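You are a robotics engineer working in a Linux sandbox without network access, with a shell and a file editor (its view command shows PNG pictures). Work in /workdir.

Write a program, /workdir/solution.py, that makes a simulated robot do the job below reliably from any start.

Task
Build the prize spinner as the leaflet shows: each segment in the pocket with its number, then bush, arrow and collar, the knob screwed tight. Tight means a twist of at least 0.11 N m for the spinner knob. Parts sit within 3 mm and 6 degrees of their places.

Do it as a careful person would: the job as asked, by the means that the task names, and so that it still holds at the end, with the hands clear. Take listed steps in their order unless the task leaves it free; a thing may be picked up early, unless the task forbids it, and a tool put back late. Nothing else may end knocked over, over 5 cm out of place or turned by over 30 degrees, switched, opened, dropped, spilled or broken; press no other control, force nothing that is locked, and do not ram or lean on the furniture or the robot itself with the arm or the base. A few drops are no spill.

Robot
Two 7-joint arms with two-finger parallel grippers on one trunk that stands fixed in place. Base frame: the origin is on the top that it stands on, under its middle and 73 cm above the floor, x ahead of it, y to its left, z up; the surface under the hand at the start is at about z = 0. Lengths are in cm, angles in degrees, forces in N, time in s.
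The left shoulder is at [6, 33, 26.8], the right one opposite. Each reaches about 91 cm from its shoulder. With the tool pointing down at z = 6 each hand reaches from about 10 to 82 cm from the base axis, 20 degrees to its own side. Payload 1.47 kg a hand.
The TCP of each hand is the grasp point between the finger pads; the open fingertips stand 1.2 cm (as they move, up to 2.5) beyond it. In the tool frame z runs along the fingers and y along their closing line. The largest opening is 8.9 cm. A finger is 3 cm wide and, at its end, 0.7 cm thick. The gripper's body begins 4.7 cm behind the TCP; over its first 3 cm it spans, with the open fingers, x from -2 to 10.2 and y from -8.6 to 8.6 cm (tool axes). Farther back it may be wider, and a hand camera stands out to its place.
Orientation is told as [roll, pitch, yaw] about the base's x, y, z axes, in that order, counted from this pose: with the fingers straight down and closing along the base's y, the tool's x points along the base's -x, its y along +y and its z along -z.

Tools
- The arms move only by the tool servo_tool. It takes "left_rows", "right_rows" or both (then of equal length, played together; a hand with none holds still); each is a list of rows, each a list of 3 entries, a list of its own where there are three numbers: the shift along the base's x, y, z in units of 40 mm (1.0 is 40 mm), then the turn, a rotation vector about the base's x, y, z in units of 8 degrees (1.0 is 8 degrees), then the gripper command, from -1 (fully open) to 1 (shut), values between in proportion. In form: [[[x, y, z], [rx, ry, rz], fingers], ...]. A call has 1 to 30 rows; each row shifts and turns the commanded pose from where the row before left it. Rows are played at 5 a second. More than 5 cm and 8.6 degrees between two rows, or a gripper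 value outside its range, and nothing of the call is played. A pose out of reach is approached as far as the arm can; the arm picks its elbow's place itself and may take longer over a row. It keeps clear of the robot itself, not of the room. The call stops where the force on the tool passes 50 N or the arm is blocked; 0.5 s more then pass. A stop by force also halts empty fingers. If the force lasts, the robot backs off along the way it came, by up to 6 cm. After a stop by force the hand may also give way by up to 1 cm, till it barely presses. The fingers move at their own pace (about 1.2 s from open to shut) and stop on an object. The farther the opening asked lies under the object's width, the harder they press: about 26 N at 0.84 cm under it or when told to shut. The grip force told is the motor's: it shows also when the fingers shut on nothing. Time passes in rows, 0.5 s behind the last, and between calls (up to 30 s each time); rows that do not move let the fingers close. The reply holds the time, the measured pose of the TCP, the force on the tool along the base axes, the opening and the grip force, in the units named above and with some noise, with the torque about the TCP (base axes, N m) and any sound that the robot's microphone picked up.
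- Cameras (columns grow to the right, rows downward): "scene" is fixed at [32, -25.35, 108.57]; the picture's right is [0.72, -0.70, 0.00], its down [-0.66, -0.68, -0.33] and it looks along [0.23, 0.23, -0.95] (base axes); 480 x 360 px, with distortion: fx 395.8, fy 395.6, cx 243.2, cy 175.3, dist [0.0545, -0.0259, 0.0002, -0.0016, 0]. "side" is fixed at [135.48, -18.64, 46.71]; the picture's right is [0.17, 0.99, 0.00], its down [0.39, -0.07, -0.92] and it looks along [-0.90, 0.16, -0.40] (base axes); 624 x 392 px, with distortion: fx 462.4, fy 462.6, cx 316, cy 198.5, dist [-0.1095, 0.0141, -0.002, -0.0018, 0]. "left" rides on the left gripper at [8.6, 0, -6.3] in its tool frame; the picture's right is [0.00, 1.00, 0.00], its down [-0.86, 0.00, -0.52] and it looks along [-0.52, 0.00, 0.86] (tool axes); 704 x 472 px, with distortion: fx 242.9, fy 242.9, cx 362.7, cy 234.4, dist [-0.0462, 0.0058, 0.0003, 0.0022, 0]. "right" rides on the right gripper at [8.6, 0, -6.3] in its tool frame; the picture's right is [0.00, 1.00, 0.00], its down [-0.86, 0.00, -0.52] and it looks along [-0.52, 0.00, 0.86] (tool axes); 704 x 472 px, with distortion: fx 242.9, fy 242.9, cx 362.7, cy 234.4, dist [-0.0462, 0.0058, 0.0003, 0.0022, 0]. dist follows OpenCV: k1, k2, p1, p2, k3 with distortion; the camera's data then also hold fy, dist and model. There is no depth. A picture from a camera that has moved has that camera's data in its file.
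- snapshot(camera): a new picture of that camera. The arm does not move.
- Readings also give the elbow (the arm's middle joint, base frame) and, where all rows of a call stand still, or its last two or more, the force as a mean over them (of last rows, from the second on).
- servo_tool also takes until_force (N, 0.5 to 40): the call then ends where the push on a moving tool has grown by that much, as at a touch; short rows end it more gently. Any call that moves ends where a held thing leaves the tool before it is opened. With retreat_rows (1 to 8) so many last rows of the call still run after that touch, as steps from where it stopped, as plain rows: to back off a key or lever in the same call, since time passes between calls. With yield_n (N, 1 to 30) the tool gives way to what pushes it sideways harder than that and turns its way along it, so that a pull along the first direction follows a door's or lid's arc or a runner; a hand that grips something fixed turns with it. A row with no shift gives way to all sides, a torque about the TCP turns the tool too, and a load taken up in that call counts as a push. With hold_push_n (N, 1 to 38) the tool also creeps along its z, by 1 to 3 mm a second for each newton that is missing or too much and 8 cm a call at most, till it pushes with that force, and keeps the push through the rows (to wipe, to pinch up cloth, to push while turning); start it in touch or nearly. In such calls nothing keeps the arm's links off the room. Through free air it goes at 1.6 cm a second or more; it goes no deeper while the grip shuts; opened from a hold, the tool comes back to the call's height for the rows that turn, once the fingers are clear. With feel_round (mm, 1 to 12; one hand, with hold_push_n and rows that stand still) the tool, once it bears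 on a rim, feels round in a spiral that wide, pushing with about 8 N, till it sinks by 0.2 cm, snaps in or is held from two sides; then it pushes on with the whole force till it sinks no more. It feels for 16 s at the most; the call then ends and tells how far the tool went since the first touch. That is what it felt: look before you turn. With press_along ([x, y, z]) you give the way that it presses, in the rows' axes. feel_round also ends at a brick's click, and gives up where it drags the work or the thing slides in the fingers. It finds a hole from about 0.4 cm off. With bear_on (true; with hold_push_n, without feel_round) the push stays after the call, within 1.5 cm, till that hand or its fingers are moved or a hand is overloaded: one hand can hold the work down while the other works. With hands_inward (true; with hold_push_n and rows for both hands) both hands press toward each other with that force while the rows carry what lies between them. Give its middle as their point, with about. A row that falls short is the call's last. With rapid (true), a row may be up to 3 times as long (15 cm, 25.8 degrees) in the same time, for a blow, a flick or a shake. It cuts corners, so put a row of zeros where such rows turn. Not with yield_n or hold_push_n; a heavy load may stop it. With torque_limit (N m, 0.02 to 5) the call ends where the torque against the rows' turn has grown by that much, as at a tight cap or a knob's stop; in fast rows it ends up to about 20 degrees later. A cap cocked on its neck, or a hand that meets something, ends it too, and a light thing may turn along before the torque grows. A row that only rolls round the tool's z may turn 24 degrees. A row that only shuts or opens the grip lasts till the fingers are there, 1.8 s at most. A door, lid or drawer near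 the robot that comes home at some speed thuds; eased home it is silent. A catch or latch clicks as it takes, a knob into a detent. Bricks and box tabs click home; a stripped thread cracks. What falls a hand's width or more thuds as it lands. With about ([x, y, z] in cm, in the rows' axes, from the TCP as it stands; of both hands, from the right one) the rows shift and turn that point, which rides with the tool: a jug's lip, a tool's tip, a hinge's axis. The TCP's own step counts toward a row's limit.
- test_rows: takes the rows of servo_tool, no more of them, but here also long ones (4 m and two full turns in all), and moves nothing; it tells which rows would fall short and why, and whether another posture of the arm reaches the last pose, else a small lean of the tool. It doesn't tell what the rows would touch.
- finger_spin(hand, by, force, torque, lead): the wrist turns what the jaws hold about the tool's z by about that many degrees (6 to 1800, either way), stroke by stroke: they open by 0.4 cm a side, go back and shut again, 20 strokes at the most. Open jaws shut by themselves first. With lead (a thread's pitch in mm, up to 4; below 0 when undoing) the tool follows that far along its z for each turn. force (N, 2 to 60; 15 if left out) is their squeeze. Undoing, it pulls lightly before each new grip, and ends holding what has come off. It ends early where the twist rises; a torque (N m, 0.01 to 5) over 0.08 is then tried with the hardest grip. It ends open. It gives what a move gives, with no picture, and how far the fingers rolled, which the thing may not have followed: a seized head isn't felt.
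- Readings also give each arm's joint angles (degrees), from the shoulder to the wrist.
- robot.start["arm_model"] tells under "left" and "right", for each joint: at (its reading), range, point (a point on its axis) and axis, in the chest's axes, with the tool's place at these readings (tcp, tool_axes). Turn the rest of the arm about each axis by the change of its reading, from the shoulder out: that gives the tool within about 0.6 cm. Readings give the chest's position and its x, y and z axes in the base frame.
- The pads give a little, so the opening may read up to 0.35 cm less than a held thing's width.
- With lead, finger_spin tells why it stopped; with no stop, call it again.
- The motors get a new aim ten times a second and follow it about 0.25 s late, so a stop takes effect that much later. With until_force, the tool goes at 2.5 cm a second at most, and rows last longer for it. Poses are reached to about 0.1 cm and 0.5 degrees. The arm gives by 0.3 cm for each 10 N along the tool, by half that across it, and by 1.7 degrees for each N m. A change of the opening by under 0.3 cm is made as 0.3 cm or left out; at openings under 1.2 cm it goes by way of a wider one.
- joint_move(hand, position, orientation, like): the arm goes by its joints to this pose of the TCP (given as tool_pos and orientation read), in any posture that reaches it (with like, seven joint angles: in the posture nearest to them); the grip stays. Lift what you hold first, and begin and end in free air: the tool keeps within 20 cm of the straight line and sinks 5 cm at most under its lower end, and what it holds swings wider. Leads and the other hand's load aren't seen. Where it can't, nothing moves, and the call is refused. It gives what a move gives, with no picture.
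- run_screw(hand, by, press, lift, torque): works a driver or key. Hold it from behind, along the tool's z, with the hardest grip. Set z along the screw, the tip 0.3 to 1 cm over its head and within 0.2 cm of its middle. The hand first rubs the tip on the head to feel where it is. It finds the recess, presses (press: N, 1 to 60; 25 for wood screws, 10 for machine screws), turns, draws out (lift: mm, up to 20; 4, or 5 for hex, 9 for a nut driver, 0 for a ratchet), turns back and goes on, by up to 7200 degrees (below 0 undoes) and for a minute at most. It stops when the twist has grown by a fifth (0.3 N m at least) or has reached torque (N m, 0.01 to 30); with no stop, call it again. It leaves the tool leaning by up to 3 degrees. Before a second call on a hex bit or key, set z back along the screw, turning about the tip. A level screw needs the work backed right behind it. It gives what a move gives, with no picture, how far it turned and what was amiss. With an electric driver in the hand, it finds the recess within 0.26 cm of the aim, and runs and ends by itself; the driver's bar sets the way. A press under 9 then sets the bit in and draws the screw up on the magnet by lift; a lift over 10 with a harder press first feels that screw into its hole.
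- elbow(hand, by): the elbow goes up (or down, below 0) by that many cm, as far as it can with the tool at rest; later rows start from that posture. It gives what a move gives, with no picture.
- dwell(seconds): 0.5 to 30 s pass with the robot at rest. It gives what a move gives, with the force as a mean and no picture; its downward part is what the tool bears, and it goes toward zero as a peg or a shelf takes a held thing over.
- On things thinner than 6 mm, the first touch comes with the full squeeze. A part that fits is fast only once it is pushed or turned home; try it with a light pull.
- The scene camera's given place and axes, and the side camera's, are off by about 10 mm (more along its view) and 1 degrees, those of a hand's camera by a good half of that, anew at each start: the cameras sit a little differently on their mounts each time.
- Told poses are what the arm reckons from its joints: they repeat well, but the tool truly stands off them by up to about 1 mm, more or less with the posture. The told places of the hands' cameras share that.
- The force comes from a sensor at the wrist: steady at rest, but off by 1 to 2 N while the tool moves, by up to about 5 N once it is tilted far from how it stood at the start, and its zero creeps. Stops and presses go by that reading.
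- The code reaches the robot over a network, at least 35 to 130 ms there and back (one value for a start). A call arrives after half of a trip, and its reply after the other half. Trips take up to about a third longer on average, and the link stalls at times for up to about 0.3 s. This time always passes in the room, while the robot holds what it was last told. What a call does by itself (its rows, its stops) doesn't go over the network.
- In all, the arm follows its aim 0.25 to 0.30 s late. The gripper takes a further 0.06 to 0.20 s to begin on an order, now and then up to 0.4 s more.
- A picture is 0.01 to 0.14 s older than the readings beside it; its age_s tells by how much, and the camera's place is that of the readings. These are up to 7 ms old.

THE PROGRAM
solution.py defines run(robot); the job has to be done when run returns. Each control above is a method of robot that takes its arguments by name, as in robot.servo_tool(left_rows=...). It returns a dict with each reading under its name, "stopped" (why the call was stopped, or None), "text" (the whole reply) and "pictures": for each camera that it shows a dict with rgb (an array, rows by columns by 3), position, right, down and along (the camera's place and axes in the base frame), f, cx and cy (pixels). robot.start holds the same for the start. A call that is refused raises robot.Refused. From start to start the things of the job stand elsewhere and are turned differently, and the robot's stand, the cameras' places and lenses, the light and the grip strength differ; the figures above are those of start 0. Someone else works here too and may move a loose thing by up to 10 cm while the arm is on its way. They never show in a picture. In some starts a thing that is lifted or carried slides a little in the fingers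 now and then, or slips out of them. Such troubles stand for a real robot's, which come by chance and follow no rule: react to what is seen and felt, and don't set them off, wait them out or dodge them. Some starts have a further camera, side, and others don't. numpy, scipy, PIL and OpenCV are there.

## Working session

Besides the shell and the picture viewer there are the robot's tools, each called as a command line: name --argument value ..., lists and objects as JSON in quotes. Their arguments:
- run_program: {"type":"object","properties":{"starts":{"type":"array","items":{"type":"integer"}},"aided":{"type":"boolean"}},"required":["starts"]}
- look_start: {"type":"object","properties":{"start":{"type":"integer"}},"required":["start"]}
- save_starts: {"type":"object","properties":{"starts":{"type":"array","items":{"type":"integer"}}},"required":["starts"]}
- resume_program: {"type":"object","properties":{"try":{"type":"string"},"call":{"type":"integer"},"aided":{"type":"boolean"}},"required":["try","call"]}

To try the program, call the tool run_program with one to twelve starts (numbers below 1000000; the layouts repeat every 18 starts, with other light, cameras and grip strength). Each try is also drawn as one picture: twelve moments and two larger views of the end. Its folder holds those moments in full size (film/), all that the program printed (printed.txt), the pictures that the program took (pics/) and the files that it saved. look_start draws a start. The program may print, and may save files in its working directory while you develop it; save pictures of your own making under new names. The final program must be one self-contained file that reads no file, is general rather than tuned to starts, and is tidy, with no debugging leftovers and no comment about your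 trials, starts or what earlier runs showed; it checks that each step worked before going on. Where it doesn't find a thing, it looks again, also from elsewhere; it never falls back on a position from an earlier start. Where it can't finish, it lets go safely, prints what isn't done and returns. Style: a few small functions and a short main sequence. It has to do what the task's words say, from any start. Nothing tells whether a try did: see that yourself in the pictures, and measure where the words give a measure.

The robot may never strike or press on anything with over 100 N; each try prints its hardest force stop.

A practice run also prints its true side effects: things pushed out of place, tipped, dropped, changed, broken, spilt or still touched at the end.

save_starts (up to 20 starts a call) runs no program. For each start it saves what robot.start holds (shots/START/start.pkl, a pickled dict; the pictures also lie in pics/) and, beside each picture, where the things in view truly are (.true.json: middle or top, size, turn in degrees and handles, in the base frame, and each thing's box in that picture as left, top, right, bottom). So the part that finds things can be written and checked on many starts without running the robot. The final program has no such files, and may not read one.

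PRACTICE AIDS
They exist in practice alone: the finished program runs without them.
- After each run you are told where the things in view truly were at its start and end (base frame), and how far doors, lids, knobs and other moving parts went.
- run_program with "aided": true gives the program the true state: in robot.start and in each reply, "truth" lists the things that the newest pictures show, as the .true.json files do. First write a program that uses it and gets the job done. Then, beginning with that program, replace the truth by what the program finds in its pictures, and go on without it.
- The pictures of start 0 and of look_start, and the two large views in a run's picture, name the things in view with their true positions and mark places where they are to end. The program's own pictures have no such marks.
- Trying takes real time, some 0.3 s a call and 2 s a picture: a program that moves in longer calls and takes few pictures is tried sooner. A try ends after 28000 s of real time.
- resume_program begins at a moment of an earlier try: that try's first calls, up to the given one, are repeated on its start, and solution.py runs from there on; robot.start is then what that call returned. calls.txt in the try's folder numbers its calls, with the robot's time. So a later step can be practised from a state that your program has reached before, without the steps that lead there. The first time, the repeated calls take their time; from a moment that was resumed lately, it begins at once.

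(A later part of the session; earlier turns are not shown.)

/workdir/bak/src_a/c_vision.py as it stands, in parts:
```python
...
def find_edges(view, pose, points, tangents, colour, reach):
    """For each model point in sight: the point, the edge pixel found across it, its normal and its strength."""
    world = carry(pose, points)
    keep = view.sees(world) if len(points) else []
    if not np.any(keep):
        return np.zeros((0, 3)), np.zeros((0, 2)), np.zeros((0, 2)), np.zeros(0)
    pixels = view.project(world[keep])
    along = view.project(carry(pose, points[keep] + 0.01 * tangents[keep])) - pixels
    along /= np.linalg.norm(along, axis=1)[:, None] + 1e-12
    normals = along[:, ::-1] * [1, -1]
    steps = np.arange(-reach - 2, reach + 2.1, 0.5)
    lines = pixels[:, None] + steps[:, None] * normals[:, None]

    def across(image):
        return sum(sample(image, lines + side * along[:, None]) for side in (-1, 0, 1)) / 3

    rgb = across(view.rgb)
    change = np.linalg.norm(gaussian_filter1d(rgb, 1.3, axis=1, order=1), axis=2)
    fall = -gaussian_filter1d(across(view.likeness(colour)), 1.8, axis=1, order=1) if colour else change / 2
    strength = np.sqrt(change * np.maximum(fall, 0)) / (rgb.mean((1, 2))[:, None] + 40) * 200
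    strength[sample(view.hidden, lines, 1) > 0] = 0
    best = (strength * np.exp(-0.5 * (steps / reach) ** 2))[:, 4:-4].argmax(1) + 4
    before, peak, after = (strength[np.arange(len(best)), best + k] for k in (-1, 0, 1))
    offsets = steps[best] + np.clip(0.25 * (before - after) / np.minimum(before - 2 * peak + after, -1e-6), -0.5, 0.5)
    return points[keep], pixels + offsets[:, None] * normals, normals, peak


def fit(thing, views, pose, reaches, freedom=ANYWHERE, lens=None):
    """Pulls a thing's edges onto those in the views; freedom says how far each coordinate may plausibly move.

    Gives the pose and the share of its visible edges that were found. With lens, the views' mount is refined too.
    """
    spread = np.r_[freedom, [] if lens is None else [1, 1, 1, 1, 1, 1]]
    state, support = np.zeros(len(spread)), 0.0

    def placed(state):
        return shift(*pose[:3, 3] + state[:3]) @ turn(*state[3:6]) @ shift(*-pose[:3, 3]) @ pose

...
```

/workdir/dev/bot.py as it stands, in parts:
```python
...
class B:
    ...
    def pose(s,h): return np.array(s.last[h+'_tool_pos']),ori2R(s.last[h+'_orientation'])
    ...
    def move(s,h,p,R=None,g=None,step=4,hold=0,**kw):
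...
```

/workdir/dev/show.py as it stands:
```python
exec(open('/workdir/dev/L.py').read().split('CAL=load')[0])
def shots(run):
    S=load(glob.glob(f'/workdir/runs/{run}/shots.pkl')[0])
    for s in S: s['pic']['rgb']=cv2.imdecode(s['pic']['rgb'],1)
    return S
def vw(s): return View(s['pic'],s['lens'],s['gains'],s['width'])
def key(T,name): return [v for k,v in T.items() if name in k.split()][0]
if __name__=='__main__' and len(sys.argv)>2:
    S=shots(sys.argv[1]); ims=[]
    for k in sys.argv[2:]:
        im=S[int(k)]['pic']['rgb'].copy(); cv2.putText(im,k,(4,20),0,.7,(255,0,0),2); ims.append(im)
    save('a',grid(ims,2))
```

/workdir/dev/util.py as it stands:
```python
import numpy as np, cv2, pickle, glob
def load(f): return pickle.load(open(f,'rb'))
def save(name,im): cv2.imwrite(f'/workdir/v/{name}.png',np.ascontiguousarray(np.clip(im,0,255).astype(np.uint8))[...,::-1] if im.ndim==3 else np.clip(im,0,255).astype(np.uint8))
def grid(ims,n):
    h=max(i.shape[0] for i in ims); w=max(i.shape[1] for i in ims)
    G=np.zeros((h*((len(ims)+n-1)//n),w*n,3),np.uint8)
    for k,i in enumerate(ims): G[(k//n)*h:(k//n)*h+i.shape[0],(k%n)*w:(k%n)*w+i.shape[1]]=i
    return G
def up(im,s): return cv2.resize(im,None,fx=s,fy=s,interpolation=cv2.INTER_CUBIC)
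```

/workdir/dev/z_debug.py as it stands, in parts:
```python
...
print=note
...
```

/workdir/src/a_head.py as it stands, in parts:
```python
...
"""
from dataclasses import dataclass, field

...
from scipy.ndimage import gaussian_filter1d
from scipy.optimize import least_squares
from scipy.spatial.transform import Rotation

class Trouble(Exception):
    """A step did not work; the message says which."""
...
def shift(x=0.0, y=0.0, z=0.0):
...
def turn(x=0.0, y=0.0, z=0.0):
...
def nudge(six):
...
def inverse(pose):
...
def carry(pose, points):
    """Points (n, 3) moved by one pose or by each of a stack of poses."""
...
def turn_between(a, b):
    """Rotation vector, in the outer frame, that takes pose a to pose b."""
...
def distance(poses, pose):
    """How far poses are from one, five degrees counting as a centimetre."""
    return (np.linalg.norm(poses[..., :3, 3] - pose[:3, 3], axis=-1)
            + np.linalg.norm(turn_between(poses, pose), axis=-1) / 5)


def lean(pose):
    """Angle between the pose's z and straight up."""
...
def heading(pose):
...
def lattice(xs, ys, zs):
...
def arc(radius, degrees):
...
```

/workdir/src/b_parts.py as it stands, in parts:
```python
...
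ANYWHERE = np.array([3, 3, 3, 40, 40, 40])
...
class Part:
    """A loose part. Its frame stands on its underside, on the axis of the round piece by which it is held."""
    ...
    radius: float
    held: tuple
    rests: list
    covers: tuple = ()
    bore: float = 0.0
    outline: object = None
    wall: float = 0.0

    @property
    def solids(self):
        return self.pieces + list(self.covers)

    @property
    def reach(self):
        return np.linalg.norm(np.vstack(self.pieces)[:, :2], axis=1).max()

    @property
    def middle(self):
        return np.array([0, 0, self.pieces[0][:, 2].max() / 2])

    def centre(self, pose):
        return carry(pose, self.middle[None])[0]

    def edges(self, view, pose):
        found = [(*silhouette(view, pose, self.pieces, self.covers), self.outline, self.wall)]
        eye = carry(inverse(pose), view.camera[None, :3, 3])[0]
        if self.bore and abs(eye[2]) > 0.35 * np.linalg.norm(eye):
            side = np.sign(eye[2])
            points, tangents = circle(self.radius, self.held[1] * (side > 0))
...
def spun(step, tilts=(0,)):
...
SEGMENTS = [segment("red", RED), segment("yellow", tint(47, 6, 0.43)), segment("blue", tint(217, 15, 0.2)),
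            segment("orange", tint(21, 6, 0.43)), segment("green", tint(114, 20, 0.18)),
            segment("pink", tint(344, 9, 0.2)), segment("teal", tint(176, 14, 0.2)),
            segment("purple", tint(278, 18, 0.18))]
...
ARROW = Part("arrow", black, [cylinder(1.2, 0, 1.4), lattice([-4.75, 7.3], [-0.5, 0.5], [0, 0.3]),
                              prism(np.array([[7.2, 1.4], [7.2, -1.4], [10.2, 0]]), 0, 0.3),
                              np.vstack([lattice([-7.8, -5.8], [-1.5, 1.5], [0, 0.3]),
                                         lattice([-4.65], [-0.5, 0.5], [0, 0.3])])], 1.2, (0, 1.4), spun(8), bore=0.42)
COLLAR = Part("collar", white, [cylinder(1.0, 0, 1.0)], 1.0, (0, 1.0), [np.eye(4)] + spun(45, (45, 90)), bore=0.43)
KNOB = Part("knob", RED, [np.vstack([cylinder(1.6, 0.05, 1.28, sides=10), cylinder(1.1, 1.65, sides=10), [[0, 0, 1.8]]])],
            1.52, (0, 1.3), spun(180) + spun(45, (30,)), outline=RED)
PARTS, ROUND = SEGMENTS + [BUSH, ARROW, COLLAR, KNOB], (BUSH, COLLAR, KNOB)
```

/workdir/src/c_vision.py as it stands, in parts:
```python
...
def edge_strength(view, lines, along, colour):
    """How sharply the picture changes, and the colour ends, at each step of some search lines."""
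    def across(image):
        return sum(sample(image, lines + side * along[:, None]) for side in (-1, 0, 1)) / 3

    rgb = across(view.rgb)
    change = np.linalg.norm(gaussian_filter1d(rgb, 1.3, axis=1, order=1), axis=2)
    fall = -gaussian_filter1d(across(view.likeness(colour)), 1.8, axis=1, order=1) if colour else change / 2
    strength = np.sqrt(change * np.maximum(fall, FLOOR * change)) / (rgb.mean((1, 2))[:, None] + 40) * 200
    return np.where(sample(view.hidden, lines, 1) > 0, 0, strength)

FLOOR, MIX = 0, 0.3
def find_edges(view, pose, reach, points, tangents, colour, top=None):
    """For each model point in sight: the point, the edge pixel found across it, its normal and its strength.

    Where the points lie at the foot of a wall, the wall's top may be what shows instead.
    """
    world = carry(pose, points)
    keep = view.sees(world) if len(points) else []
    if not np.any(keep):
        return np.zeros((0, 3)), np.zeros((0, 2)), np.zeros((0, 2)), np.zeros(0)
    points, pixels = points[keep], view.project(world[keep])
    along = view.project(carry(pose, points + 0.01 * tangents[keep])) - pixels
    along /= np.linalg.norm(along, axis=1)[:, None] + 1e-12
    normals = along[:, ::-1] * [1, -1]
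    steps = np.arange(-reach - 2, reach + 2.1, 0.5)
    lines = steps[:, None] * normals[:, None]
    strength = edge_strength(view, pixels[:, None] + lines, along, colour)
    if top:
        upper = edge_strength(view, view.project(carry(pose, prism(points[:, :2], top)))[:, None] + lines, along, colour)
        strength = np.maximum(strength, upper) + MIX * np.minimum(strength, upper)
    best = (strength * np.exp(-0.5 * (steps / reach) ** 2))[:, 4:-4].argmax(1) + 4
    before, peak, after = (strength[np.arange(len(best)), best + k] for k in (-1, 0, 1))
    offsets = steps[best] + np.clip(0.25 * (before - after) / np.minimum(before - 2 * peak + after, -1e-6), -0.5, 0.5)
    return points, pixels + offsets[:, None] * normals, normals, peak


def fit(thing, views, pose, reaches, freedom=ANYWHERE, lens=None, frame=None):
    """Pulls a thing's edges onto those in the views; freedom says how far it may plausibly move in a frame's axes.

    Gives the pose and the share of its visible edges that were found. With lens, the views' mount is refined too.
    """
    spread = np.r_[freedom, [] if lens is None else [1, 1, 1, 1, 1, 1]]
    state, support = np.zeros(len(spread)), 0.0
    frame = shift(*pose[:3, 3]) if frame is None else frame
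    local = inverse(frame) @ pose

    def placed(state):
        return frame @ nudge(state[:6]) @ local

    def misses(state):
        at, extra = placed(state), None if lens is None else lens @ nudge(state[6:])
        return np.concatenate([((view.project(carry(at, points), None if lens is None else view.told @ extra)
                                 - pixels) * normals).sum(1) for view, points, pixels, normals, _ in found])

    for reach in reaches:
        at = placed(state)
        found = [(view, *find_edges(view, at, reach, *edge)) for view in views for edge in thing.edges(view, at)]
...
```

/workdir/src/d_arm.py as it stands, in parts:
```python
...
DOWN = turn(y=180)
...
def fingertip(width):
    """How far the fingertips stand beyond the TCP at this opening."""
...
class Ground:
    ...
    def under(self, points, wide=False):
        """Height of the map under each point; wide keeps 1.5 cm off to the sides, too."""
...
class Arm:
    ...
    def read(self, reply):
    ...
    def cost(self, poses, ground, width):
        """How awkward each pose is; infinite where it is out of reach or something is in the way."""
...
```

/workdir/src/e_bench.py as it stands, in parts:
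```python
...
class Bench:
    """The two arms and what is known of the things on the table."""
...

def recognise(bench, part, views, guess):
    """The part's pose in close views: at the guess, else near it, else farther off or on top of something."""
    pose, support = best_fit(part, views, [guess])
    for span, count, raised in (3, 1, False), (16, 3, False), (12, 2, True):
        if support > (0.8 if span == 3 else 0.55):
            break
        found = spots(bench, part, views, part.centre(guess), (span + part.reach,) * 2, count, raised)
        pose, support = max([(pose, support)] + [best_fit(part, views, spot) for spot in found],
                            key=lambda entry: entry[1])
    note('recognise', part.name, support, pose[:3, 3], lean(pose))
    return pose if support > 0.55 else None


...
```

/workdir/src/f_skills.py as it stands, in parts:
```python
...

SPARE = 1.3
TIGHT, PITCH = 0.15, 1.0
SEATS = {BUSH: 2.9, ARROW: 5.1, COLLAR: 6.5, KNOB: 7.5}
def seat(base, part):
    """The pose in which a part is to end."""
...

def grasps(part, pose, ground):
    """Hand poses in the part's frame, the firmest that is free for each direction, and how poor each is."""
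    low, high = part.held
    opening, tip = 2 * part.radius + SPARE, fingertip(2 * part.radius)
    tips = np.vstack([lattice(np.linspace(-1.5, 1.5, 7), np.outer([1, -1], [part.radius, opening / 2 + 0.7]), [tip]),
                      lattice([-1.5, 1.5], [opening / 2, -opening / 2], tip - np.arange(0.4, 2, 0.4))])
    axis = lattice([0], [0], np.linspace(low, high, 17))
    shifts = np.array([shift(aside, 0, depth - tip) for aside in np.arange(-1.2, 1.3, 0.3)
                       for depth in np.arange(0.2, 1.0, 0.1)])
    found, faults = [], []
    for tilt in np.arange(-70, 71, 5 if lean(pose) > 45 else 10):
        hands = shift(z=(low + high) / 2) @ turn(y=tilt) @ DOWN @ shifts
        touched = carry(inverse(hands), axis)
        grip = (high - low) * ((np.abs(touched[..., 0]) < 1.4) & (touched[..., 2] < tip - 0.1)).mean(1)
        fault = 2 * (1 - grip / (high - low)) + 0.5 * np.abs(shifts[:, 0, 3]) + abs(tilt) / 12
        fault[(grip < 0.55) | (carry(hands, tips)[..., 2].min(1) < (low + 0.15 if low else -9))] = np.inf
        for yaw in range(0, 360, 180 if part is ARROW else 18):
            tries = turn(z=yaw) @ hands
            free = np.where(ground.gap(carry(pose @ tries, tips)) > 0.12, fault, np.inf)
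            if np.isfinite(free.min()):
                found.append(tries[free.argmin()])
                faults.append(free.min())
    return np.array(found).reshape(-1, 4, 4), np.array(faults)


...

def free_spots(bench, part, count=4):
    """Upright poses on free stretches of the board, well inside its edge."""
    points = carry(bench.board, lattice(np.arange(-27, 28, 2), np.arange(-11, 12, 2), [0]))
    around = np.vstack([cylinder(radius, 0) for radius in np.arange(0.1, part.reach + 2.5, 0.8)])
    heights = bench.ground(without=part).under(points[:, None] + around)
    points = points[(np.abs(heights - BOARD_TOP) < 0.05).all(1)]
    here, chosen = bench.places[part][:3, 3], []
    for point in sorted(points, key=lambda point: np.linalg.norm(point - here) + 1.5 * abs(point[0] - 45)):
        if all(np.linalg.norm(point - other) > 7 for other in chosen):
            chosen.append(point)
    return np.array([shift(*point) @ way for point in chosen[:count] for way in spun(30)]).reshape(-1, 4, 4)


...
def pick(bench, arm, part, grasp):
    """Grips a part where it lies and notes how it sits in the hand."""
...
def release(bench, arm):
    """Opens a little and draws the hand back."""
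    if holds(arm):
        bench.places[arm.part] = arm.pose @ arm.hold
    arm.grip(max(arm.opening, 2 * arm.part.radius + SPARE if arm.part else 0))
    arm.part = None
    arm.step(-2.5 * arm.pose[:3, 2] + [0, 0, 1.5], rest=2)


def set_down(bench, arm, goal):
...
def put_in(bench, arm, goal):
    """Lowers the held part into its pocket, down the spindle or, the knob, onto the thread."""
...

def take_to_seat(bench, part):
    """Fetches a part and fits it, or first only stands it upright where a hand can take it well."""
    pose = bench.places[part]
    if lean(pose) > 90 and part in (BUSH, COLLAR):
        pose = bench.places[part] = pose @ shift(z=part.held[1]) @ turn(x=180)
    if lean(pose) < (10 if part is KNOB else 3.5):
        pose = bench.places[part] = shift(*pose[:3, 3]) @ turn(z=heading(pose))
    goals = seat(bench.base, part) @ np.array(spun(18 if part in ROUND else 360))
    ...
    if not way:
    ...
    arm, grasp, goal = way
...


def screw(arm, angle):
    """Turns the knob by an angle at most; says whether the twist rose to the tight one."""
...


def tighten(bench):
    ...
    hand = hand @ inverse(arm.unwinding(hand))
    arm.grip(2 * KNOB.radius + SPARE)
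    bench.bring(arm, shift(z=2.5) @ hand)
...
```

```bash
cd /workdir && python3 - <<'E'
p='src/c_vision.py'; s=open(p).read()
s=s.replace('''def fit(thing, views, pose, reaches, freedom=ANYWHERE, lens=None, frame=None):
    """Pulls a thing's edges onto those in the views; freedom says how far it may plausibly move in a frame's axes.
''','''def fit(thing, views, pose, reaches, freedom=ANYWHERE, lens=None):
    """Pulls a thing's edges onto those in the views; freedom says how far each coordinate may plausibly move.
''')
s=s.replace('''    frame = shift(*pose[:3, 3]) if frame is None else frame
    local = inverse(frame) @ pose

    def placed(state):
        return frame @ nudge(state[:6]) @ local
''','''
    def placed(state):
        return shift(*pose[:3, 3]) @ nudge(state[:6]) @ shift(*-pose[:3, 3]) @ pose
''')
open(p,'w').write(s)
E
cat > dev/t16.py <<'E'
exec(open('/workdir/dev/t14.py').read().split('def bench')[0])
for c in C: c['v']=vw(c['pick']); c['w']=vw(c['hover'][0])
SL=[shift(x,0,z+1.7)@turn(y=t)@shift(z=-1.7) for x in (-.3,0,.3) for z in (0,.3,.6) for t in (-6,0,6)]
def sight(P,w,hold,FR,R):
    q,s=fit(P,[w],w.tool@hold,R,FR)
    if s<.85:
        o=sorted((fit(P,[w],w.tool@sl@hold,(7,4),FR) for sl in SL),key=lambda e:-e[1])[:3]
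        q2,s2=max((fit(P,[w],p,(3,2,2),FR) for p,_ in o),key=lambda e:e[1])
        if s2>s+.05: return q2,s2
    return q,s
def bench(R,FR,verbose=False):
    E=[];F=[];G=[]; rng=np.random.default_rng(0)
    for c in C:
        if (c['run'][4:],c['k'])==('start11',35): continue
        P=[p for p in PARTS if p.name.startswith(c['name'])][0]; v=c['v']; w=c['w']; t=key(c['pick']['truth'],c['name'])
        p0=shift(*t['centre'][:2],.88)@turn(z=t['yaw']+90)@shift(-.2)
        p,s=fit(P,[v],p0,(8,5,3,2,2),np.array([.3,.3,.03,1,1,6])); hold=inverse(v.tool)@p; G.append([hold[1,3],np.degrees(hold[1,2]),p[2,3],lean(p)])
        q,s2=sight(P,w,hold,FR,R); d=(inverse(w.tool@hold)@q)
        E.append([*d[:3,3],*turn_between(np.eye(4),d),s,s2])
        if verbose and np.abs(d[:2,3]).max()>.07: print(c['run'],c['k'],c['name'],c['tilt'],np.array(E[-1]))
        for _ in range(1):
            h=shift(rng.uniform(-.3,.3),0,1.7-rng.uniform(0,.6))@turn(y=rng.uniform(-6,6))@shift(z=-1.7)@hold
            q,s2=sight(P,w,h,FR,R); d=(inverse(w.tool@hold)@q); F.append([*d[:3,3],*turn_between(np.eye(4),d),s2])
    E=np.array(E);F=np.array(F); print(len(E),'rms',np.sqrt((E[:,:6]**2).mean(0))*[10,10,10,1,1,1],'max',np.abs(E[:,:6]).max(0),'sup',E[:,6:].mean(0),E[:,6:].min(0))
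    print('   slip rms',np.sqrt((F[:,:6]**2).mean(0))*[10,10,10,1,1,1],'max',np.abs(F[:,:6]).max(0),'sup',F[:,6].min(),' hold y,tilt,z,lean',np.mean(G,0),np.std(G,0))
if __name__=='__main__':
  for FLOOR,MIX in (0,0),(0,.3),(0,.6):
    print(FLOOR,MIX); bench((3,2,2),np.array([.1,.1,.1,1,1,2]),(FLOOR,MIX)==(0,.3))
  FLOOR,MIX=0,.3
  bench((3,2,2),np.array([.03,.03,.03,.3,.3,1]))
E
time python3 dev/t16.py
```

```text
0 0
32 rms [0.44 0.53 0.47 0.37 0.57 0.44] max [0.09 0.16 0.12 0.75 2.94 1.61] sup [0.94 0.91] [0.78 0.83]
   slip rms [0.57 0.79 1.01 0.7  1.05 0.64] max [0.16 0.24 0.26 1.47 3.39 1.97] sup 0.8521536708977752  hold y,tilt,z,lean [ 0.02 -0.03  0.87  0.55] [0.04 0.44 0.01 0.27]
0 0.3
012_start0 47 orange 0 [ 0.09 -0.02  0.01 -0.53 -0.12  0.26  0.93  0.92]
012_start1 27 yellow 0 [-0.04 -0.07  0.01  0.25  0.13 -0.44  0.89  0.9 ]
012_start11 45 orange 0 [-0.07  0.01  0.02 -0.25 -0.3   0.05  0.94  0.94]
012_start11 160 purple 0 [ 0.03  0.09 -0.02 -0.96  0.16 -1.83  0.56  0.9 ]
012_start15 83 teal 30 [ 0.06  0.15 -0.05  0.34 -0.12 -0.23  0.8   0.84]
32 rms [0.38 0.44 0.38 0.38 0.22 0.5 ] max [0.09 0.15 0.1  0.96 0.59 1.83] sup [0.93 0.91] [0.56 0.84]
   slip rms [0.53 0.74 0.93 0.7  0.82 0.73] max [0.12 0.25 0.28 1.49 2.15 2.49] sup 0.8496757043454715  hold y,tilt,z,lean [ 0.02 -0.01  0.87  0.53] [0.03 0.45 0.01 0.31]
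0 0.6
32 rms [0.36 0.39 0.4  0.32 0.25 0.4 ] max [0.08 0.15 0.1  0.72 0.63 1.72] sup [0.95 0.92] [0.8  0.86]
   slip rms [0.51 0.7  0.99 0.61 1.1  0.62] max [0.12 0.24 0.28 1.55 3.49 2.08] sup 0.8305041087596378  hold y,tilt,z,lean [0.03 0.01 0.87 0.49] [0.02 0.41 0.01 0.27]
32 rms [0.3  0.45 0.22 0.15 0.09 0.4 ] max [0.08 0.2  0.07 0.38 0.21 1.49] sup [0.93 0.9 ] [0.56 0.82]
   slip rms [0.65 0.59 0.94 0.93 1.5  0.75] max [0.12 0.15 0.2  2.3  3.38 2.41] sup 0.7937094640340896  hold y,tilt,z,lean [ 0.02 -0.01  0.87  0.53] [0.03 0.45 0.01 0.31]
real	0m21.632s
user	0m21.298s
sys	0m0.469s
```

```bash
cd /workdir && python3 - <<'E'
p='src/c_vision.py'; s=open(p).read()
s=s.replace("np.maximum(fall, FLOOR * change)","np.maximum(fall, 0)").replace("FLOOR, MIX = 0, 0.3\n","\n").replace("np.maximum(strength, upper) + MIX * np.minimum(strength, upper)","0.8 * np.maximum(strength, upper) + 0.5 * np.minimum(strength, upper)")
open(p,'w').write(s)
E
ls shots/0 shots/0/pics; python3 - <<'E'
import json,glob
for n in range(18):
    T={}
    for f in glob.glob(f'/workdir/shots/{n}/pics/*.true.json'):
        d=json.load(open(f)); d=d.get('things',d) if isinstance(d,dict) else d
        for t in d: T[t['name']]=t
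    if n==0: print(T['spinner bush']); print(T['spinner knob']); print(T['spinner arrow'])
    for k,t in T.items():
        if t.get('tilt',0)>4 and 'spinner' in k: print(n,k,{a:b for a,b in t.items() if a not in('name','box','size')})
E
```

```text
shots/0:
pics
start.pkl

shots/0/pics:
000_left.json
000_left.png
000_left.true.json
000_right.json
000_right.png
000_right.true.json
000_scene.json
000_scene.png
000_scene.true.json
000_side.json
000_side.png
000_side.true.json
{'name': 'spinner bush', 'centre': [12.4, -7.1, 1.0], 'size': [2.2, 2.2, 2.2], 'yaw': -85.0, 'tilt': 90, 'foot_top_z': [-0.4, 2.5]}
{'name': 'spinner knob', 'centre': [19.3, -8.7, 1.8], 'size': [3.2, 3.0, 1.8], 'yaw': 101.0, 'tilt': 0, 'foot_top_z': [0.9, 2.8]}
{'name': 'spinner arrow', 'centre': [75.2, -14.1, 1.4], 'size': [18.0, 3.0, 1.4], 'yaw': -32.0, 'tilt': 8, 'foot_top_z': [-0.2, 3.0], 'box': [185, 292, 211, 337]}
0 spinner bush {'centre': [12.4, -7.1, 1.0], 'yaw': -85.0, 'tilt': 90, 'foot_top_z': [-0.4, 2.5]}
0 spinner arrow {'centre': [75.2, -14.1, 1.4], 'yaw': -32.0, 'tilt': 8, 'foot_top_z': [-0.2, 3.0]}
1 teal spinner segment {'centre': [15.9, 19.4, 2.0], 'yaw': -69.0, 'tilt': 11, 'foot_top_z': [-0.1, 4.1]}
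1 spinner bush {'centre': [23.7, -15.3, 1.0], 'yaw': -172.0, 'tilt': 90, 'foot_top_z': [-0.4, 2.5]}
1 spinner knob {'centre': [13.4, -8.4, 1.6], 'yaw': 25.0, 'tilt': 34, 'foot_top_z': [-0.3, 3.5]}
2 spinner arrow {'centre': [74.6, -14.8, 1.4], 'yaw': -91.0, 'tilt': 5, 'foot_top_z': [0.0, 2.9]}
3 orange spinner segment {'centre': [13.3, -0.8, 1.8], 'yaw': -23.0, 'tilt': 20, 'foot_top_z': [-1.0, 4.7]}
4 spinner knob {'centre': [13.2, -6.7, 1.5], 'yaw': -142.0, 'tilt': 26, 'foot_top_z': [-0.3, 3.3]}
5 orange spinner segment {'centre': [12.6, -3.2, 1.7], 'yaw': -154.0, 'tilt': 14, 'foot_top_z': [-0.7, 4.1]}
5 purple spinner segment {'centre': [82.4, 2.9, 1.9], 'yaw': 10.0, 'tilt': 15, 'foot_top_z': [-0.3, 4.2]}
5 spinner knob {'centre': [24.7, -13.7, 1.5], 'yaw': 30.0, 'tilt': 24, 'foot_top_z': [-0.2, 3.2]}
7 spinner bush {'centre': [24.8, -15.2, 1.0], 'yaw': -172.0, 'tilt': 90, 'foot_top_z': [-0.4, 2.5]}
8 orange spinner segment {'centre': [12.5, 2.8, 1.7], 'yaw': -139.0, 'tilt': 11, 'foot_top_z': [-0.5, 3.9]}
9 spinner bush {'centre': [24.9, -15.4, 1.0], 'yaw': 16.0, 'tilt': 90, 'foot_top_z': [-0.4, 2.5]}
10 spinner knob {'centre': [26.9, -13.6, 1.5], 'yaw': -68.0, 'tilt': 26, 'foot_top_z': [-0.2, 3.2]}
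11 purple spinner segment {'centre': [83.5, -1.3, 1.8], 'yaw': 86.0, 'tilt': 9, 'foot_top_z': [0.0, 3.6]}
11 spinner arrow {'centre': [69.1, -14.6, 1.4], 'yaw': -122.0, 'tilt': 5, 'foot_top_z': [-0.1, 2.9]}
11 spinner collar {'centre': [19.7, -13.3, 1.1], 'yaw': -7.0, 'tilt': 50, 'foot_top_z': [-0.2, 2.3]}
12 teal spinner segment {'centre': [13.5, 16.2, 1.9], 'yaw': 18.0, 'tilt': 10, 'foot_top_z': [-0.1, 3.9]}
12 spinner arrow {'centre': [75.7, -13.2, 1.4], 'yaw': 1.0, 'tilt': 27, 'foot_top_z': [0.0, 2.8]}
13 teal spinner segment {'centre': [14.6, 20.6, 1.8], 'yaw': -130.0, 'tilt': 12, 'foot_top_z': [-0.5, 4.0]}
13 spinner bush {'centre': [27.2, -15.2, 1.0], 'yaw': -8.0, 'tilt': 90, 'foot_top_z': [-0.4, 2.5]}
14 blue spinner segment {'centre': [82.5, 14.9, 1.9], 'yaw': -105.0, 'tilt': 11, 'foot_top_z': [-0.1, 4.0]}
14 purple spinner segment {'centre': [82.3, 1.3, 2.0], 'yaw': -4.0, 'tilt': 13, 'foot_top_z': [0.0, 4.0]}
15 spinner collar {'centre': [25.8, -14.0, 0.9], 'yaw': -174.0, 'tilt': 90, 'foot_top_z': [-0.4, 2.2]}
16 teal spinner segment {'centre': [13.5, 17.3, 1.9], 'yaw': -167.0, 'tilt': 16, 'foot_top_z': [-0.5, 4.2]}
16 spinner knob {'centre': [13.2, -7.7, 1.5], 'yaw': 69.0, 'tilt': 26, 'foot_top_z': [-0.2, 3.3]}
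17 spinner bush {'centre': [21.2, -14.1, 1.5], 'yaw': -81.0, 'tilt': 26, 'foot_top_z': [-0.1, 3.0]}
17 spinner arrow {'centre': [76.1, -14.9, 1.4], 'yaw': -86.0, 'tilt': 5, 'foot_top_z': [0.0, 2.9]}
```

```bash
cd /workdir && for r in 011_start3 012_start11; do echo == $r; grep -n "knob\|screw" runs/$r/log.txt | cut -c1-520 | tail -22; done; tail -22 runs/012_start11/calls.txt | cut -c1-220
```

```text
== 011_start3
43:[242s #187 p61] recognise knob 0.93 [ 27.5  -10.12   0.83] 2.68
76:strokes: 9 {'name': 'spinner knob', 'centre': [48.0, 4.4, 8.9], 'size': [3.2, 3.0, 1.8], 'yaw': 132.0, 'tilt': 0, 'foot_top_z': [8.0, 9.9]}
99:strokes: 6 {'name': 'spinner knob', 'centre': [48.0, 4.4, 8.7], 'size': [3.2, 3.0, 1.8], 'yaw': 119.0, 'tilt': 0, 'foot_top_z': [7.8, 9.7]}
122:strokes: 6 {'name': 'spinner knob', 'centre': [48.0, 4.5, 8.5], 'size': [3.2, 3.0, 1.8], 'yaw': 119.0, 'tilt': 0, 'foot_top_z': [7.6, 9.5]}
147:stopped: the twist at the wrist rose to the torque asked for {'name': 'spinner knob', 'centre': [47.9, 4.5, 8.5], 'size': [3.2, 3.0, 1.8], 'yaw': 23.0, 'tilt': 0, 'foot_top_z': [7.6, 9.4]}
148:[473s #223 p74] recognise knob 0.92 [47.95  4.53  7.41] 2.23
== 012_start11
348:[821s #651 p211] recognise knob 0.86 [ 24.46 -11.32   0.86] 1.59
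349:[821s #651 p211] plan knob right True tilt 0 [0.   0.   2.74] [47.92  4.36  7.5 ]
382:[876s #686 p225] screw fingers rolled: 360.0; strokes: 3 [47.43  4.02 10.71] [ 64.6  25.9 -25.4 106.3  13.5  50.3 171.4] {'name': 'spinner knob', 'centre': [47.5, 4.0, 9.0], 'size': [3.2, 3.0, 1.8], 'yaw': 113.0, 'tilt': 0, 'foot_top_z': [8.1, 9.9]}
383:[892s #697 p228] recognise knob 0.8 [47.39  4.05  7.95] 2.36
387:[966s #703 p229] screw fingers rolled: 1060.0; strokes: 7 [47.42  4.02 10.41] [   2.7   19.3   34.4  117.8  -15.6   47.4 -148.6] {'name': 'spinner knob', 'centre': [47.5, 4.0, 8.7], 'size': [3.2, 3.0, 1.8], 'yaw': 130.0, 'tilt': 0, 'foot_top_z': [7.8, 9.6]}
389:[1025s #704 p229] screw fingers rolled: 700.0; strokes: 6; stopped: the twist at the wrist rose to the torque asked for [47.43  4.07 10.17] [   5.8   18.2   30.7  119.1  -14.    45.3 -101. ] {'name': 'spinner knob', 'centre': [47.5, 4.0, 8.5], 'size': [3.2, 3.0, 1.8], 'yaw': 117.0, 'tilt': 0, 'foot_top_z': [7.6, 9.4]}
390:[1038s #714 p232] recognise knob 0.79 [47.39  4.08  7.43] 3.26
695 890.3 s snapshot
696 892.3 s servo_tool
697 892.4 s snapshot
698 894.3 s servo_tool
699 896.2 s servo_tool
700 896.3 s snapshot
701 897.7 s servo_tool
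702 900.2 s servo_tool
703 965.6 s finger_spin
704 1025.3 s finger_spin
705 1026.2 s servo_tool
706 1027.6 s servo_tool
707 1029.4 s servo_tool
708 1032.2 s joint_move
709 1033.5 s servo_tool
710 1033.6 s snapshot
711 1035.5 s servo_tool
712 1035.7 s snapshot
713 1037.6 s servo_tool
714 1037.8 s snapshot
715 1040.0 s joint_move
716 1041.2 s servo_tool
```

```bash
cd /workdir
python3 - <<'E'
p='src/f_skills.py'; s=open(p).read()
a=s.index('def grasps('); b=s.index('def free_spots(')
s=s[:a]+'''def pinches(part, tilt):
    """Hand poses in the part's frame at one tilt, closing along y, and how poor a grip each gives."""
    low, high = part.held
    tip = fingertip(2 * part.radius)
    offsets = lattice(np.arange(-1.2, 1.3, 0.3), [0], np.arange(0.2, 1.0, 0.1))
    hands = shift(z=(low + high) / 2) @ turn(y=tilt) @ DOWN @ np.array([shift(x, 0, z - tip) for x, _, z in offsets])
    touched = carry(inverse(hands), lattice([0], [0], np.linspace(low, high, 17)))
    share = ((np.abs(touched[..., 0]) < 1.4) & (touched[..., 2] < tip - 0.1)).mean(1)
    faults = 2 * (1 - share) + 0.5 * np.abs(offsets[:, 0]) + max(tilt / 12, -tilt / 6)
    on_plate = carry(hands, part.fingertips)[..., 2].min(1) < (low + 0.15 if low else -9)
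    return hands, np.where((share * (high - low) < 0.55) | on_plate, np.inf, faults)


def leaning(part, tilt):
    """How a part held at this tilt is left on the board: upright, leaning so that it rights itself, or on its side."""
    angle = tilt - np.clip(tilt, -20, 50) if part in ROUND else 0
    pose = turn(y=-angle if abs(angle) <= 30 else -90 * np.sign(angle))
    return shift(z=-carry(pose, np.vstack(part.pieces))[:, 2].min()) @ pose


def grasps(part, pose, ground, tilts):
    """The firmest free grasp for each direction: hand poses in the part's frame, their leanings and their faults."""
    found = []
    for tilt in tilts:
        hands, faults = pinches(part, tilt)
        for way in spun(180 if part is ARROW else 18):
            tries = pose @ way @ hands
            if lean(tries[0] @ DOWN) < 65:
                free = np.where(ground.gap(carry(tries, part.fingertips)) > 0.12, faults, np.inf)
                left = leaning(part, tilt)
                found.append((way @ hands[free.argmin()], left @ inverse(way), free.min() + lean(left) / 6))
    return [np.array(column) for column in zip(*found)]


def plan(bench, part, goals, tilts):
    """The arm, grasp and goal with which a part is best taken from where it lies to one of the goals."""
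    pose, ground, opening = bench.places[part], bench.ground(without=part), part.opening
    hands, leanings, faults = grasps(part, pose, ground, tilts)
    best = np.inf, None
    for arm in bench.arms:
        costs = faults + distance(pose @ hands, arm.pose) / 80 + np.maximum(
            arm.cost(pose @ hands, ground, opening), arm.cost(pose @ hands @ shift(z=-4), ground, opening))
        order, goal = (index.ravel() for index in np.meshgrid(np.argsort(costs)[:max(12, 400 // len(goals))],
                                                              range(len(goals))))
        left = goals[goal] @ leanings[order] if part in ROUND else goals[goal]
        starts, ends = pose @ hands[order], left @ hands[order]
        totals = costs[order] + arm.cost(shift(z=0.1) @ ends, ground, opening) + distance(starts, ends) / 80
        totals[(lean(left) > 60) & (outward(bench.board, left) < 0.7)] = np.inf
        if totals.min() < best[0]:
            best = totals.min(), (arm, hands[order[totals.argmin()]], left[totals.argmin()])
    STATE['cost'] = best[0]
    return best[1]


'''+s[b:]
s=s.replace("SPARE = 1.3\n","")
s=s.replace("2 * part.radius + SPARE","part.opening").replace("2 * arm.part.radius + SPARE","arm.part.opening").replace("2 * KNOB.radius + SPARE","KNOB.opening")
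a=s.index('def take_to_seat('); b=s.index('def screw(')
s=s[:a]+'''def way_for(bench, part):
    """A plan straight to the part's seat or, where there is none, to a spot where a hand can take it well."""
    pose = bench.places[part]
    if lean(pose) < (10 if part is KNOB else 3.5):
        pose = bench.places[part] = shift(*pose[:3, 3]) @ turn(z=heading(pose))
    if part not in ROUND:
        way = plan(bench, part, seat(bench.base, part)[None], range(-20, 41, 10))
    else:
        way = lean(pose) < 1 and plan(bench, part, seat(bench.base, part) @ np.array(spun(18)), [0])
    if way:
        return True, way
    way = plan(bench, part, free_spots(bench, part), range(-170, 181, 10) if part in ROUND else range(-40, 61, 10))
    if not way:
        raise Trouble(f"no hand can get at the {part.name}")
    return False, way


def take_to_seat(bench, part):
    """Fetches a part and fits it, or first only sets it down in a handier place."""
    direct, (arm, grasp, goal) = way_for(bench, part)
    note('plan', part.name, arm.side, bool(direct), 'tilt', round(lean(grasp @ DOWN)), grasp[:3, 3], goal[:3, 3], lean(goal))
    pick(bench, arm, part, grasp)
    if not direct:
        return set_down(bench, arm, goal)
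    put_in(bench, arm, goal)
    if part is KNOB:
        screw(arm, 360)
    release(bench, arm)


'''+s[b:]
open(p,'w').write(s)

p='src/b_parts.py'; s=open(p).read()
s=s.replace('''    @property
    def middle(self):''','''    @property
    def opening(self):
        return 2 * self.radius + 1.3

    @property
    def fingertips(self):
        """The ends of the fingers as they close on the part, in the tool frame."""
        tip, gap = fingertip(2 * self.radius), self.opening / 2
        return np.vstack([lattice(np.linspace(-1.5, 1.5, 7), np.outer([1, -1], [self.radius, gap + 0.7]), [tip]),
                          lattice([-1.5, 1.5], [gap, -gap], tip - np.arange(0.4, 2, 0.4))])

    @property
    def middle(self):''')
open(p,'w').write(s)

p='src/a_head.py'; s=open(p).read()
s=s.replace("from dataclasses import dataclass, field","from dataclasses import dataclass").replace("from scipy.optimize import least_squares\n","")
s=s.replace('''    return (np.linalg.norm(poses[..., :3, 3] - pose[:3, 3], axis=-1)''','''    return (np.linalg.norm(poses[..., :3, 3] - pose[..., :3, 3], axis=-1)''')
open(p,'w').write(s)

p='src/e_bench.py'; s=open(p).read()
s=s.replace('''def recognise(''','''def outward(board, poses):
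    """How squarely the z of each pose points to the nearest edge of the board."""
    local = inverse(board) @ poses
    normal = (local[..., :2, 3] / [34, 16]) ** 3
    return (normal * local[..., :2, 2]).sum(-1) / (np.linalg.norm(normal, axis=-1) + 1e-9)


def top_up(bench, part, pose):
    """Bush and collar look alike from both ends: the top is the higher one or, as they topple off the board, the outer."""
    if part.bore and part in ROUND and pose[2, 2] + 0.5 * outward(bench.board, pose) < 0:
        return pose @ shift(z=part.held[1]) @ turn(x=180)
    return pose


def recognise(''')
s=s.replace("    return pose if support > 0.55 else None","    return top_up(bench, part, pose) if support > 0.55 else None")
open(p,'w').write(s)
E
cat > dev/harness.py <<'E'
import sys,time,glob,json,pickle; sys.path.insert(0,'/workdir/dev')
from util import *
STATE={}
def note(*a): pass
exec(''.join(open(f).read() for f in sorted(glob.glob('/workdir/src/[a-f]*.py'))))
np.set_printoptions(precision=1,suppress=True,linewidth=170)
class R: pass
def truth(n):
    T={}
    for f in glob.glob(f'/workdir/shots/{n}/pics/*.true.json'):
        d=json.load(open(f)); d=d.get('things',d) if isinstance(d,dict) else d
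        for t in d: T[t['name']]=t
    return T
def key(T,name): return [v for k,v in T.items() if name in k.split()][0]
def true_pose(P,t,board):
    c=np.array(t['centre'],float); loc=(inverse(board)@shift(*c))[:2,3]; n=(loc/[34,16])**9; n/=np.linalg.norm(n)+1e-30
    Rt=turn(*(np.cross([0,0,1],[*n,0])*t['tilt']))
    if P is ARROW and t['tilt']<15: Rt=np.eye(4)
    off=[-.2,0,-1.1] if P in SEGMENTS else [-1.2,0,-.6] if P is ARROW else -P.middle
    return shift(*c)@Rt@turn(z=t['yaw']+(90 if P in SEGMENTS else 0))@shift(*off)
def setup(n):
    r=R(); r.start=pickle.load(open(f'/workdir/shots/{n}/start.pkl','rb')); b=Bench(r); T=truth(n)
    b.base=shift(48,4.31,.9); b.board=shift(48,3.3,.9)
    for a in b.arms: a.pose=a.home
    for P in PARTS: b.places[P]=true_pose(P,key(T,P.name.split()[0]),b.board)
    return b
def stilt(h): return round(float(np.degrees(np.arctan2(h[2,0],-h[2,2]))))
def solve(b,P):
    out=[]
    for k in range(4):
        try: direct,(arm,g,goal)=way_for(b,P)
        except Trouble as e: out.append('FAIL'); break
        out.append(f"{arm.side[0]}{stilt(g)}"+('' if direct else f"(w{stilt(b.places[P]@g)} l{lean(goal):.0f})")+f"/{STATE['cost']:.0f}")
        if direct: break
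        b.places[P]=goal if lean(goal)>60 else shift(*goal[:2,3],.9)@turn(z=heading(goal))
    b.places[P]=seat(b.base,P)
    return '>'.join(out)
if __name__=='__main__':
  for n in map(int,sys.argv[1:]) if sys.argv[1:] else range(18):
    b=setup(n); t0=time.time()
    print(n,' '.join(P.name[:3]+':'+solve(b,P) for P in PARTS),f'{time.time()-t0:.0f}s',flush=True)
E
python3 dev/harness.py
```

```text
0 red:l0/3 yel:l0/4 blu:l10/6 ora:l0/6 gre:l0/5 pin:l0/5 tea:l-20/9 pur:l30/8 bus:r130(w40 l90)/35>r80(w-10 l30)/18>r0/5 arr:r0/5 col:l0/7 kno:l0/8 2s
1 red:l0/3 yel:l0/4 blu:l10/6 ora:l0/6 gre:l0/5 pin:l0/5 tea:r40/15 pur:l30/10 bus:l80(w-10 l30)/21>r0/5 arr:r0/4 col:r0/11 kno:r50(w16 l0)/15>r0/4 2s
2 red:l0/3 yel:l0/4 blu:l10/7 ora:r0/7 gre:l0/5 pin:l0/5 tea:r40/15 pur:l30/8 bus:l0/8 arr:r0/6 col:r0/4 kno:r-20(w-20 l0)/8>r0/4 2s
3 red:l0/3 yel:l0/4 blu:l20/8 ora:r-40(w-20 l0)/15>l0/5 gre:l0/5 pin:l0/5 tea:l30/11 pur:l20/7 bus:r0/5 arr:r0/4 col:r-20(w-20 l0)/9>r0/4 kno:r0/4 3s
4 red:l0/3 yel:l0/4 blu:l10/6 ora:l-10/7 gre:l0/5 pin:l0/5 tea:l-20/10 pur:l20/7 bus:l0/8 arr:r10/7 col:l0/14 kno:r-30(w-4 l10)/16>r0/4 2s
5 red:l0/3 yel:l0/4 blu:l20/10 ora:r-20/15 gre:l0/5 pin:l0/5 tea:l-10/8 pur:l50(w35 l0)/10>l0/5 bus:r0/5 arr:r0/5 col:r0/5 kno:r30(w11 l0)/9>r0/4 3s
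6 red:l0/3 yel:l0/4 blu:l10/6 ora:l0/7 gre:l0/5 pin:l0/5 tea:l30/11 pur:l20/7 bus:r0/5 arr:r0/4 col:r0/4 kno:r20(w20 l0)/8>r0/4 2s
7 red:l0/3 yel:l0/4 blu:l10/6 ora:l0/6 gre:l0/5 pin:l0/5 tea:l-20/11 pur:l30/8 bus:l80(w-10 l30)/21>r0/5 arr:r0/4 col:r0/4 kno:l0/13 2s
8 red:l0/3 yel:l0/4 blu:l10/6 ora:l-20/13 gre:l0/5 pin:l0/5 tea:l-20/11 pur:l40/10 bus:l0/9 arr:r0/4 col:r0/5 kno:r-10(w-10 l0)/7>r0/4 2s
9 red:l0/3 yel:l0/4 blu:l10/7 ora:r0/7 gre:l0/5 pin:l0/5 tea:l-10/7 pur:l20/7 bus:l80(w-10 l30)/22>r0/5 arr:r0/4 col:r0/4 kno:l0/8 2s
10 red:l0/3 yel:l0/4 blu:l10/6 ora:l0/6 gre:l0/5 pin:l0/5 tea:l-20/11 pur:l20/7 bus:r0/5 arr:r0/4 col:r-10(w-10 l0)/8>r0/4 kno:r20(w-3 l0)/8>r0/4 3s
11 red:l0/3 yel:l0/4 blu:l10/6 ora:l0/6 gre:l0/5 pin:l0/5 tea:l-10/7 pur:r40/13 bus:r0/5 arr:r0/5 col:r60(w11 l10)/14>r0/4 kno:r0/5 2s
12 red:l0/3 yel:l0/4 blu:l10/6 ora:l0/6 gre:l0/5 pin:l0/5 tea:r30/17 pur:l20/7 bus:r0/5 arr:r0/5 col:r0/4 kno:l0/7 2s
13 red:l0/3 yel:l0/4 blu:l30/9 ora:l0/8 gre:l0/5 pin:l0/5 tea:l-40(w-28 l0)/14>l0/5 pur:l20/7 bus:r-40(w50 l20)/17>r0/5 arr:r0/4 col:r-20(w-20 l0)/9>r0/4 kno:r0/4 3s
14 red:l0/3 yel:l0/4 blu:l30(w19 l0)/9>l0/5 ora:l-10/8 gre:l0/5 pin:l0/5 tea:l-20/10 pur:l40/11 bus:r0/8 arr:r0/4 col:r0/4 kno:l0/7 2s
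15 red:l0/3 yel:l0/6 blu:l10/6 ora:r-10/8 gre:l0/5 pin:l0/5 tea:r30/13 pur:l30/8 bus:l0/5 arr:r0/4 col:r90(w0 l90)/28>r90(w0 l90)/27>r90(w0 l90)/27>r90(w0 l90)/27 kno:l0/7 3s
16 red:l0/3 yel:l0/4 blu:l20/8 ora:l0/6 gre:l0/5 pin:l0/5 tea:l40/12 pur:l20/7 bus:r0/8 arr:r0/4 col:r0/4 kno:r-30(w-5 l10)/15>r0/4 2s
17 red:l0/3 yel:l0/4 blu:l10/6 ora:l0/7 gre:l0/5 pin:l0/5 tea:l-10/7 pur:l20/7 bus:r30(w6 l0)/9>r0/5 arr:r10/8 col:r0/4 kno:r-10(w-10 l0)/7>r0/4 3s
```

```bash
cd /workdir && python3 - <<'E'
p='src/f_skills.py'; s=open(p).read()
s=s.replace('''    on_plate = carry(hands, part.fingertips)[..., 2].min(1) < (low + 0.15 if low else -9)
    return hands, np.where((share * (high - low) < 0.55) | on_plate, np.inf, faults)''','''    too_low = carry(leaning(part, tilt) @ hands, part.fingertips)[..., 2].min(1) < low + 0.15
    return hands, np.where((share * (high - low) < 0.55) | too_low, np.inf, faults)''')
s=s.replace('''    angle = tilt - np.clip(tilt, -20, 50) if part in ROUND else 0
    pose = turn(y=-angle if abs(angle) <= 30 else -90 * np.sign(angle))''','''    angle = tilt - np.clip(tilt, -20, 50) if part in ROUND else 0
    pose = turn(y=-angle if abs(angle) <= (40 if part is COLLAR else 30) else -90 * np.sign(angle))''')
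s=s.replace('''        hands, faults = pinches(part, tilt)
''','''        (hands, faults), left = pinches(part, tilt), leaning(part, tilt)
''').replace('''                left = leaning(part, tilt)
''','')
open(p,'w').write(s)
E
cat > dev/h2.py <<'E'
exec(open('/workdir/dev/harness.py').read().split("if __name__")[0])
rng=np.random.default_rng(int(sys.argv[1])); bad=0; N=0
for n in range(18):
    b=setup(n); out=[]
    for P in PARTS:
        for _ in range(200):
            q=shift(*arc(rng.uniform(3,10),rng.uniform(0,360))[0])@shift(*b.places[P][:2,3],0)@turn(z=heading(b.places[P])+rng.uniform(-40,40))
            pts=carry(q,np.vstack(P.pieces)); g=b.ground(without=P); h=g.under(np.vstack([pts,(pts+pts[::-1])/2,(pts+q[:3,3])/2]))
            if h.max()<1 and h.max()-h.min()<.1: q[2,3]=h.max(); b.places[P]=q; break
        at=b.places[P][:3,3].copy(); r=solve(b,P); N+=1
        if 'FAIL' in r or r.count('>')>1 or max(int(x.split('/')[1]) for x in r.split('>'))>22: out.append(f'{P.name[:3]}{at}:{r}')
    print(n,out,flush=True)
E
python3 dev/harness.py 0 1 11 13 15; python3 dev/h2.py 1; python3 dev/h2.py 2
```

```text
0 red:l0/3 yel:l0/4 blu:l10/6 ora:l0/6 gre:l0/5 pin:l0/5 tea:l-20/9 pur:l30/8 bus:r130(w40 l90)/35>r70(w-20 l20)/17>r0/5 arr:r0/5 col:l0/7 kno:l0/8 2s
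1 red:l0/3 yel:l0/4 blu:l10/6 ora:l0/6 gre:l0/5 pin:l0/5 tea:r40/15 pur:l30/10 bus:l80(w-10 l30)/21>r0/5 arr:r0/4 col:r0/11 kno:r50(w16 l0)/15>r0/4 3s
11 red:l0/3 yel:l0/4 blu:l10/6 ora:l0/6 gre:l0/5 pin:l0/5 tea:l-10/7 pur:r40/13 bus:r0/5 arr:r0/5 col:r60(w11 l10)/14>r0/4 kno:r0/5 2s
13 red:l0/3 yel:l0/4 blu:l30/9 ora:l0/8 gre:l0/5 pin:l0/5 tea:l-40(w-28 l0)/14>l0/5 pur:l20/7 bus:r80(w-10 l30)/19>r0/5 arr:r0/4 col:r-20(w-20 l0)/9>r0/4 kno:r0/5 3s
15 red:l0/3 yel:l0/6 blu:l10/6 ora:r-10/8 gre:l0/5 pin:l0/5 tea:r30/13 pur:l30/8 bus:l0/5 arr:r0/4 col:r90(w0 l40)/21>r0/4 kno:l0/7 2s
0 []
1 []
2 []
3 []
4 []
5 ['pur[91.7  5.3  0. ]:FAIL']
6 []
7 []
8 []
9 []
10 []
11 []
12 []
13 []
14 []
15 []
16 []
17 []
0 []
1 []
2 []
3 []
4 []
5 ['pur[90.8 -1.3  0. ]:FAIL']
6 []
7 []
8 []
9 []
10 ['col[ 6.4 -3.   0. ]:FAIL']
11 []
12 []
13 []
14 []
15 []
16 []
17 []
```

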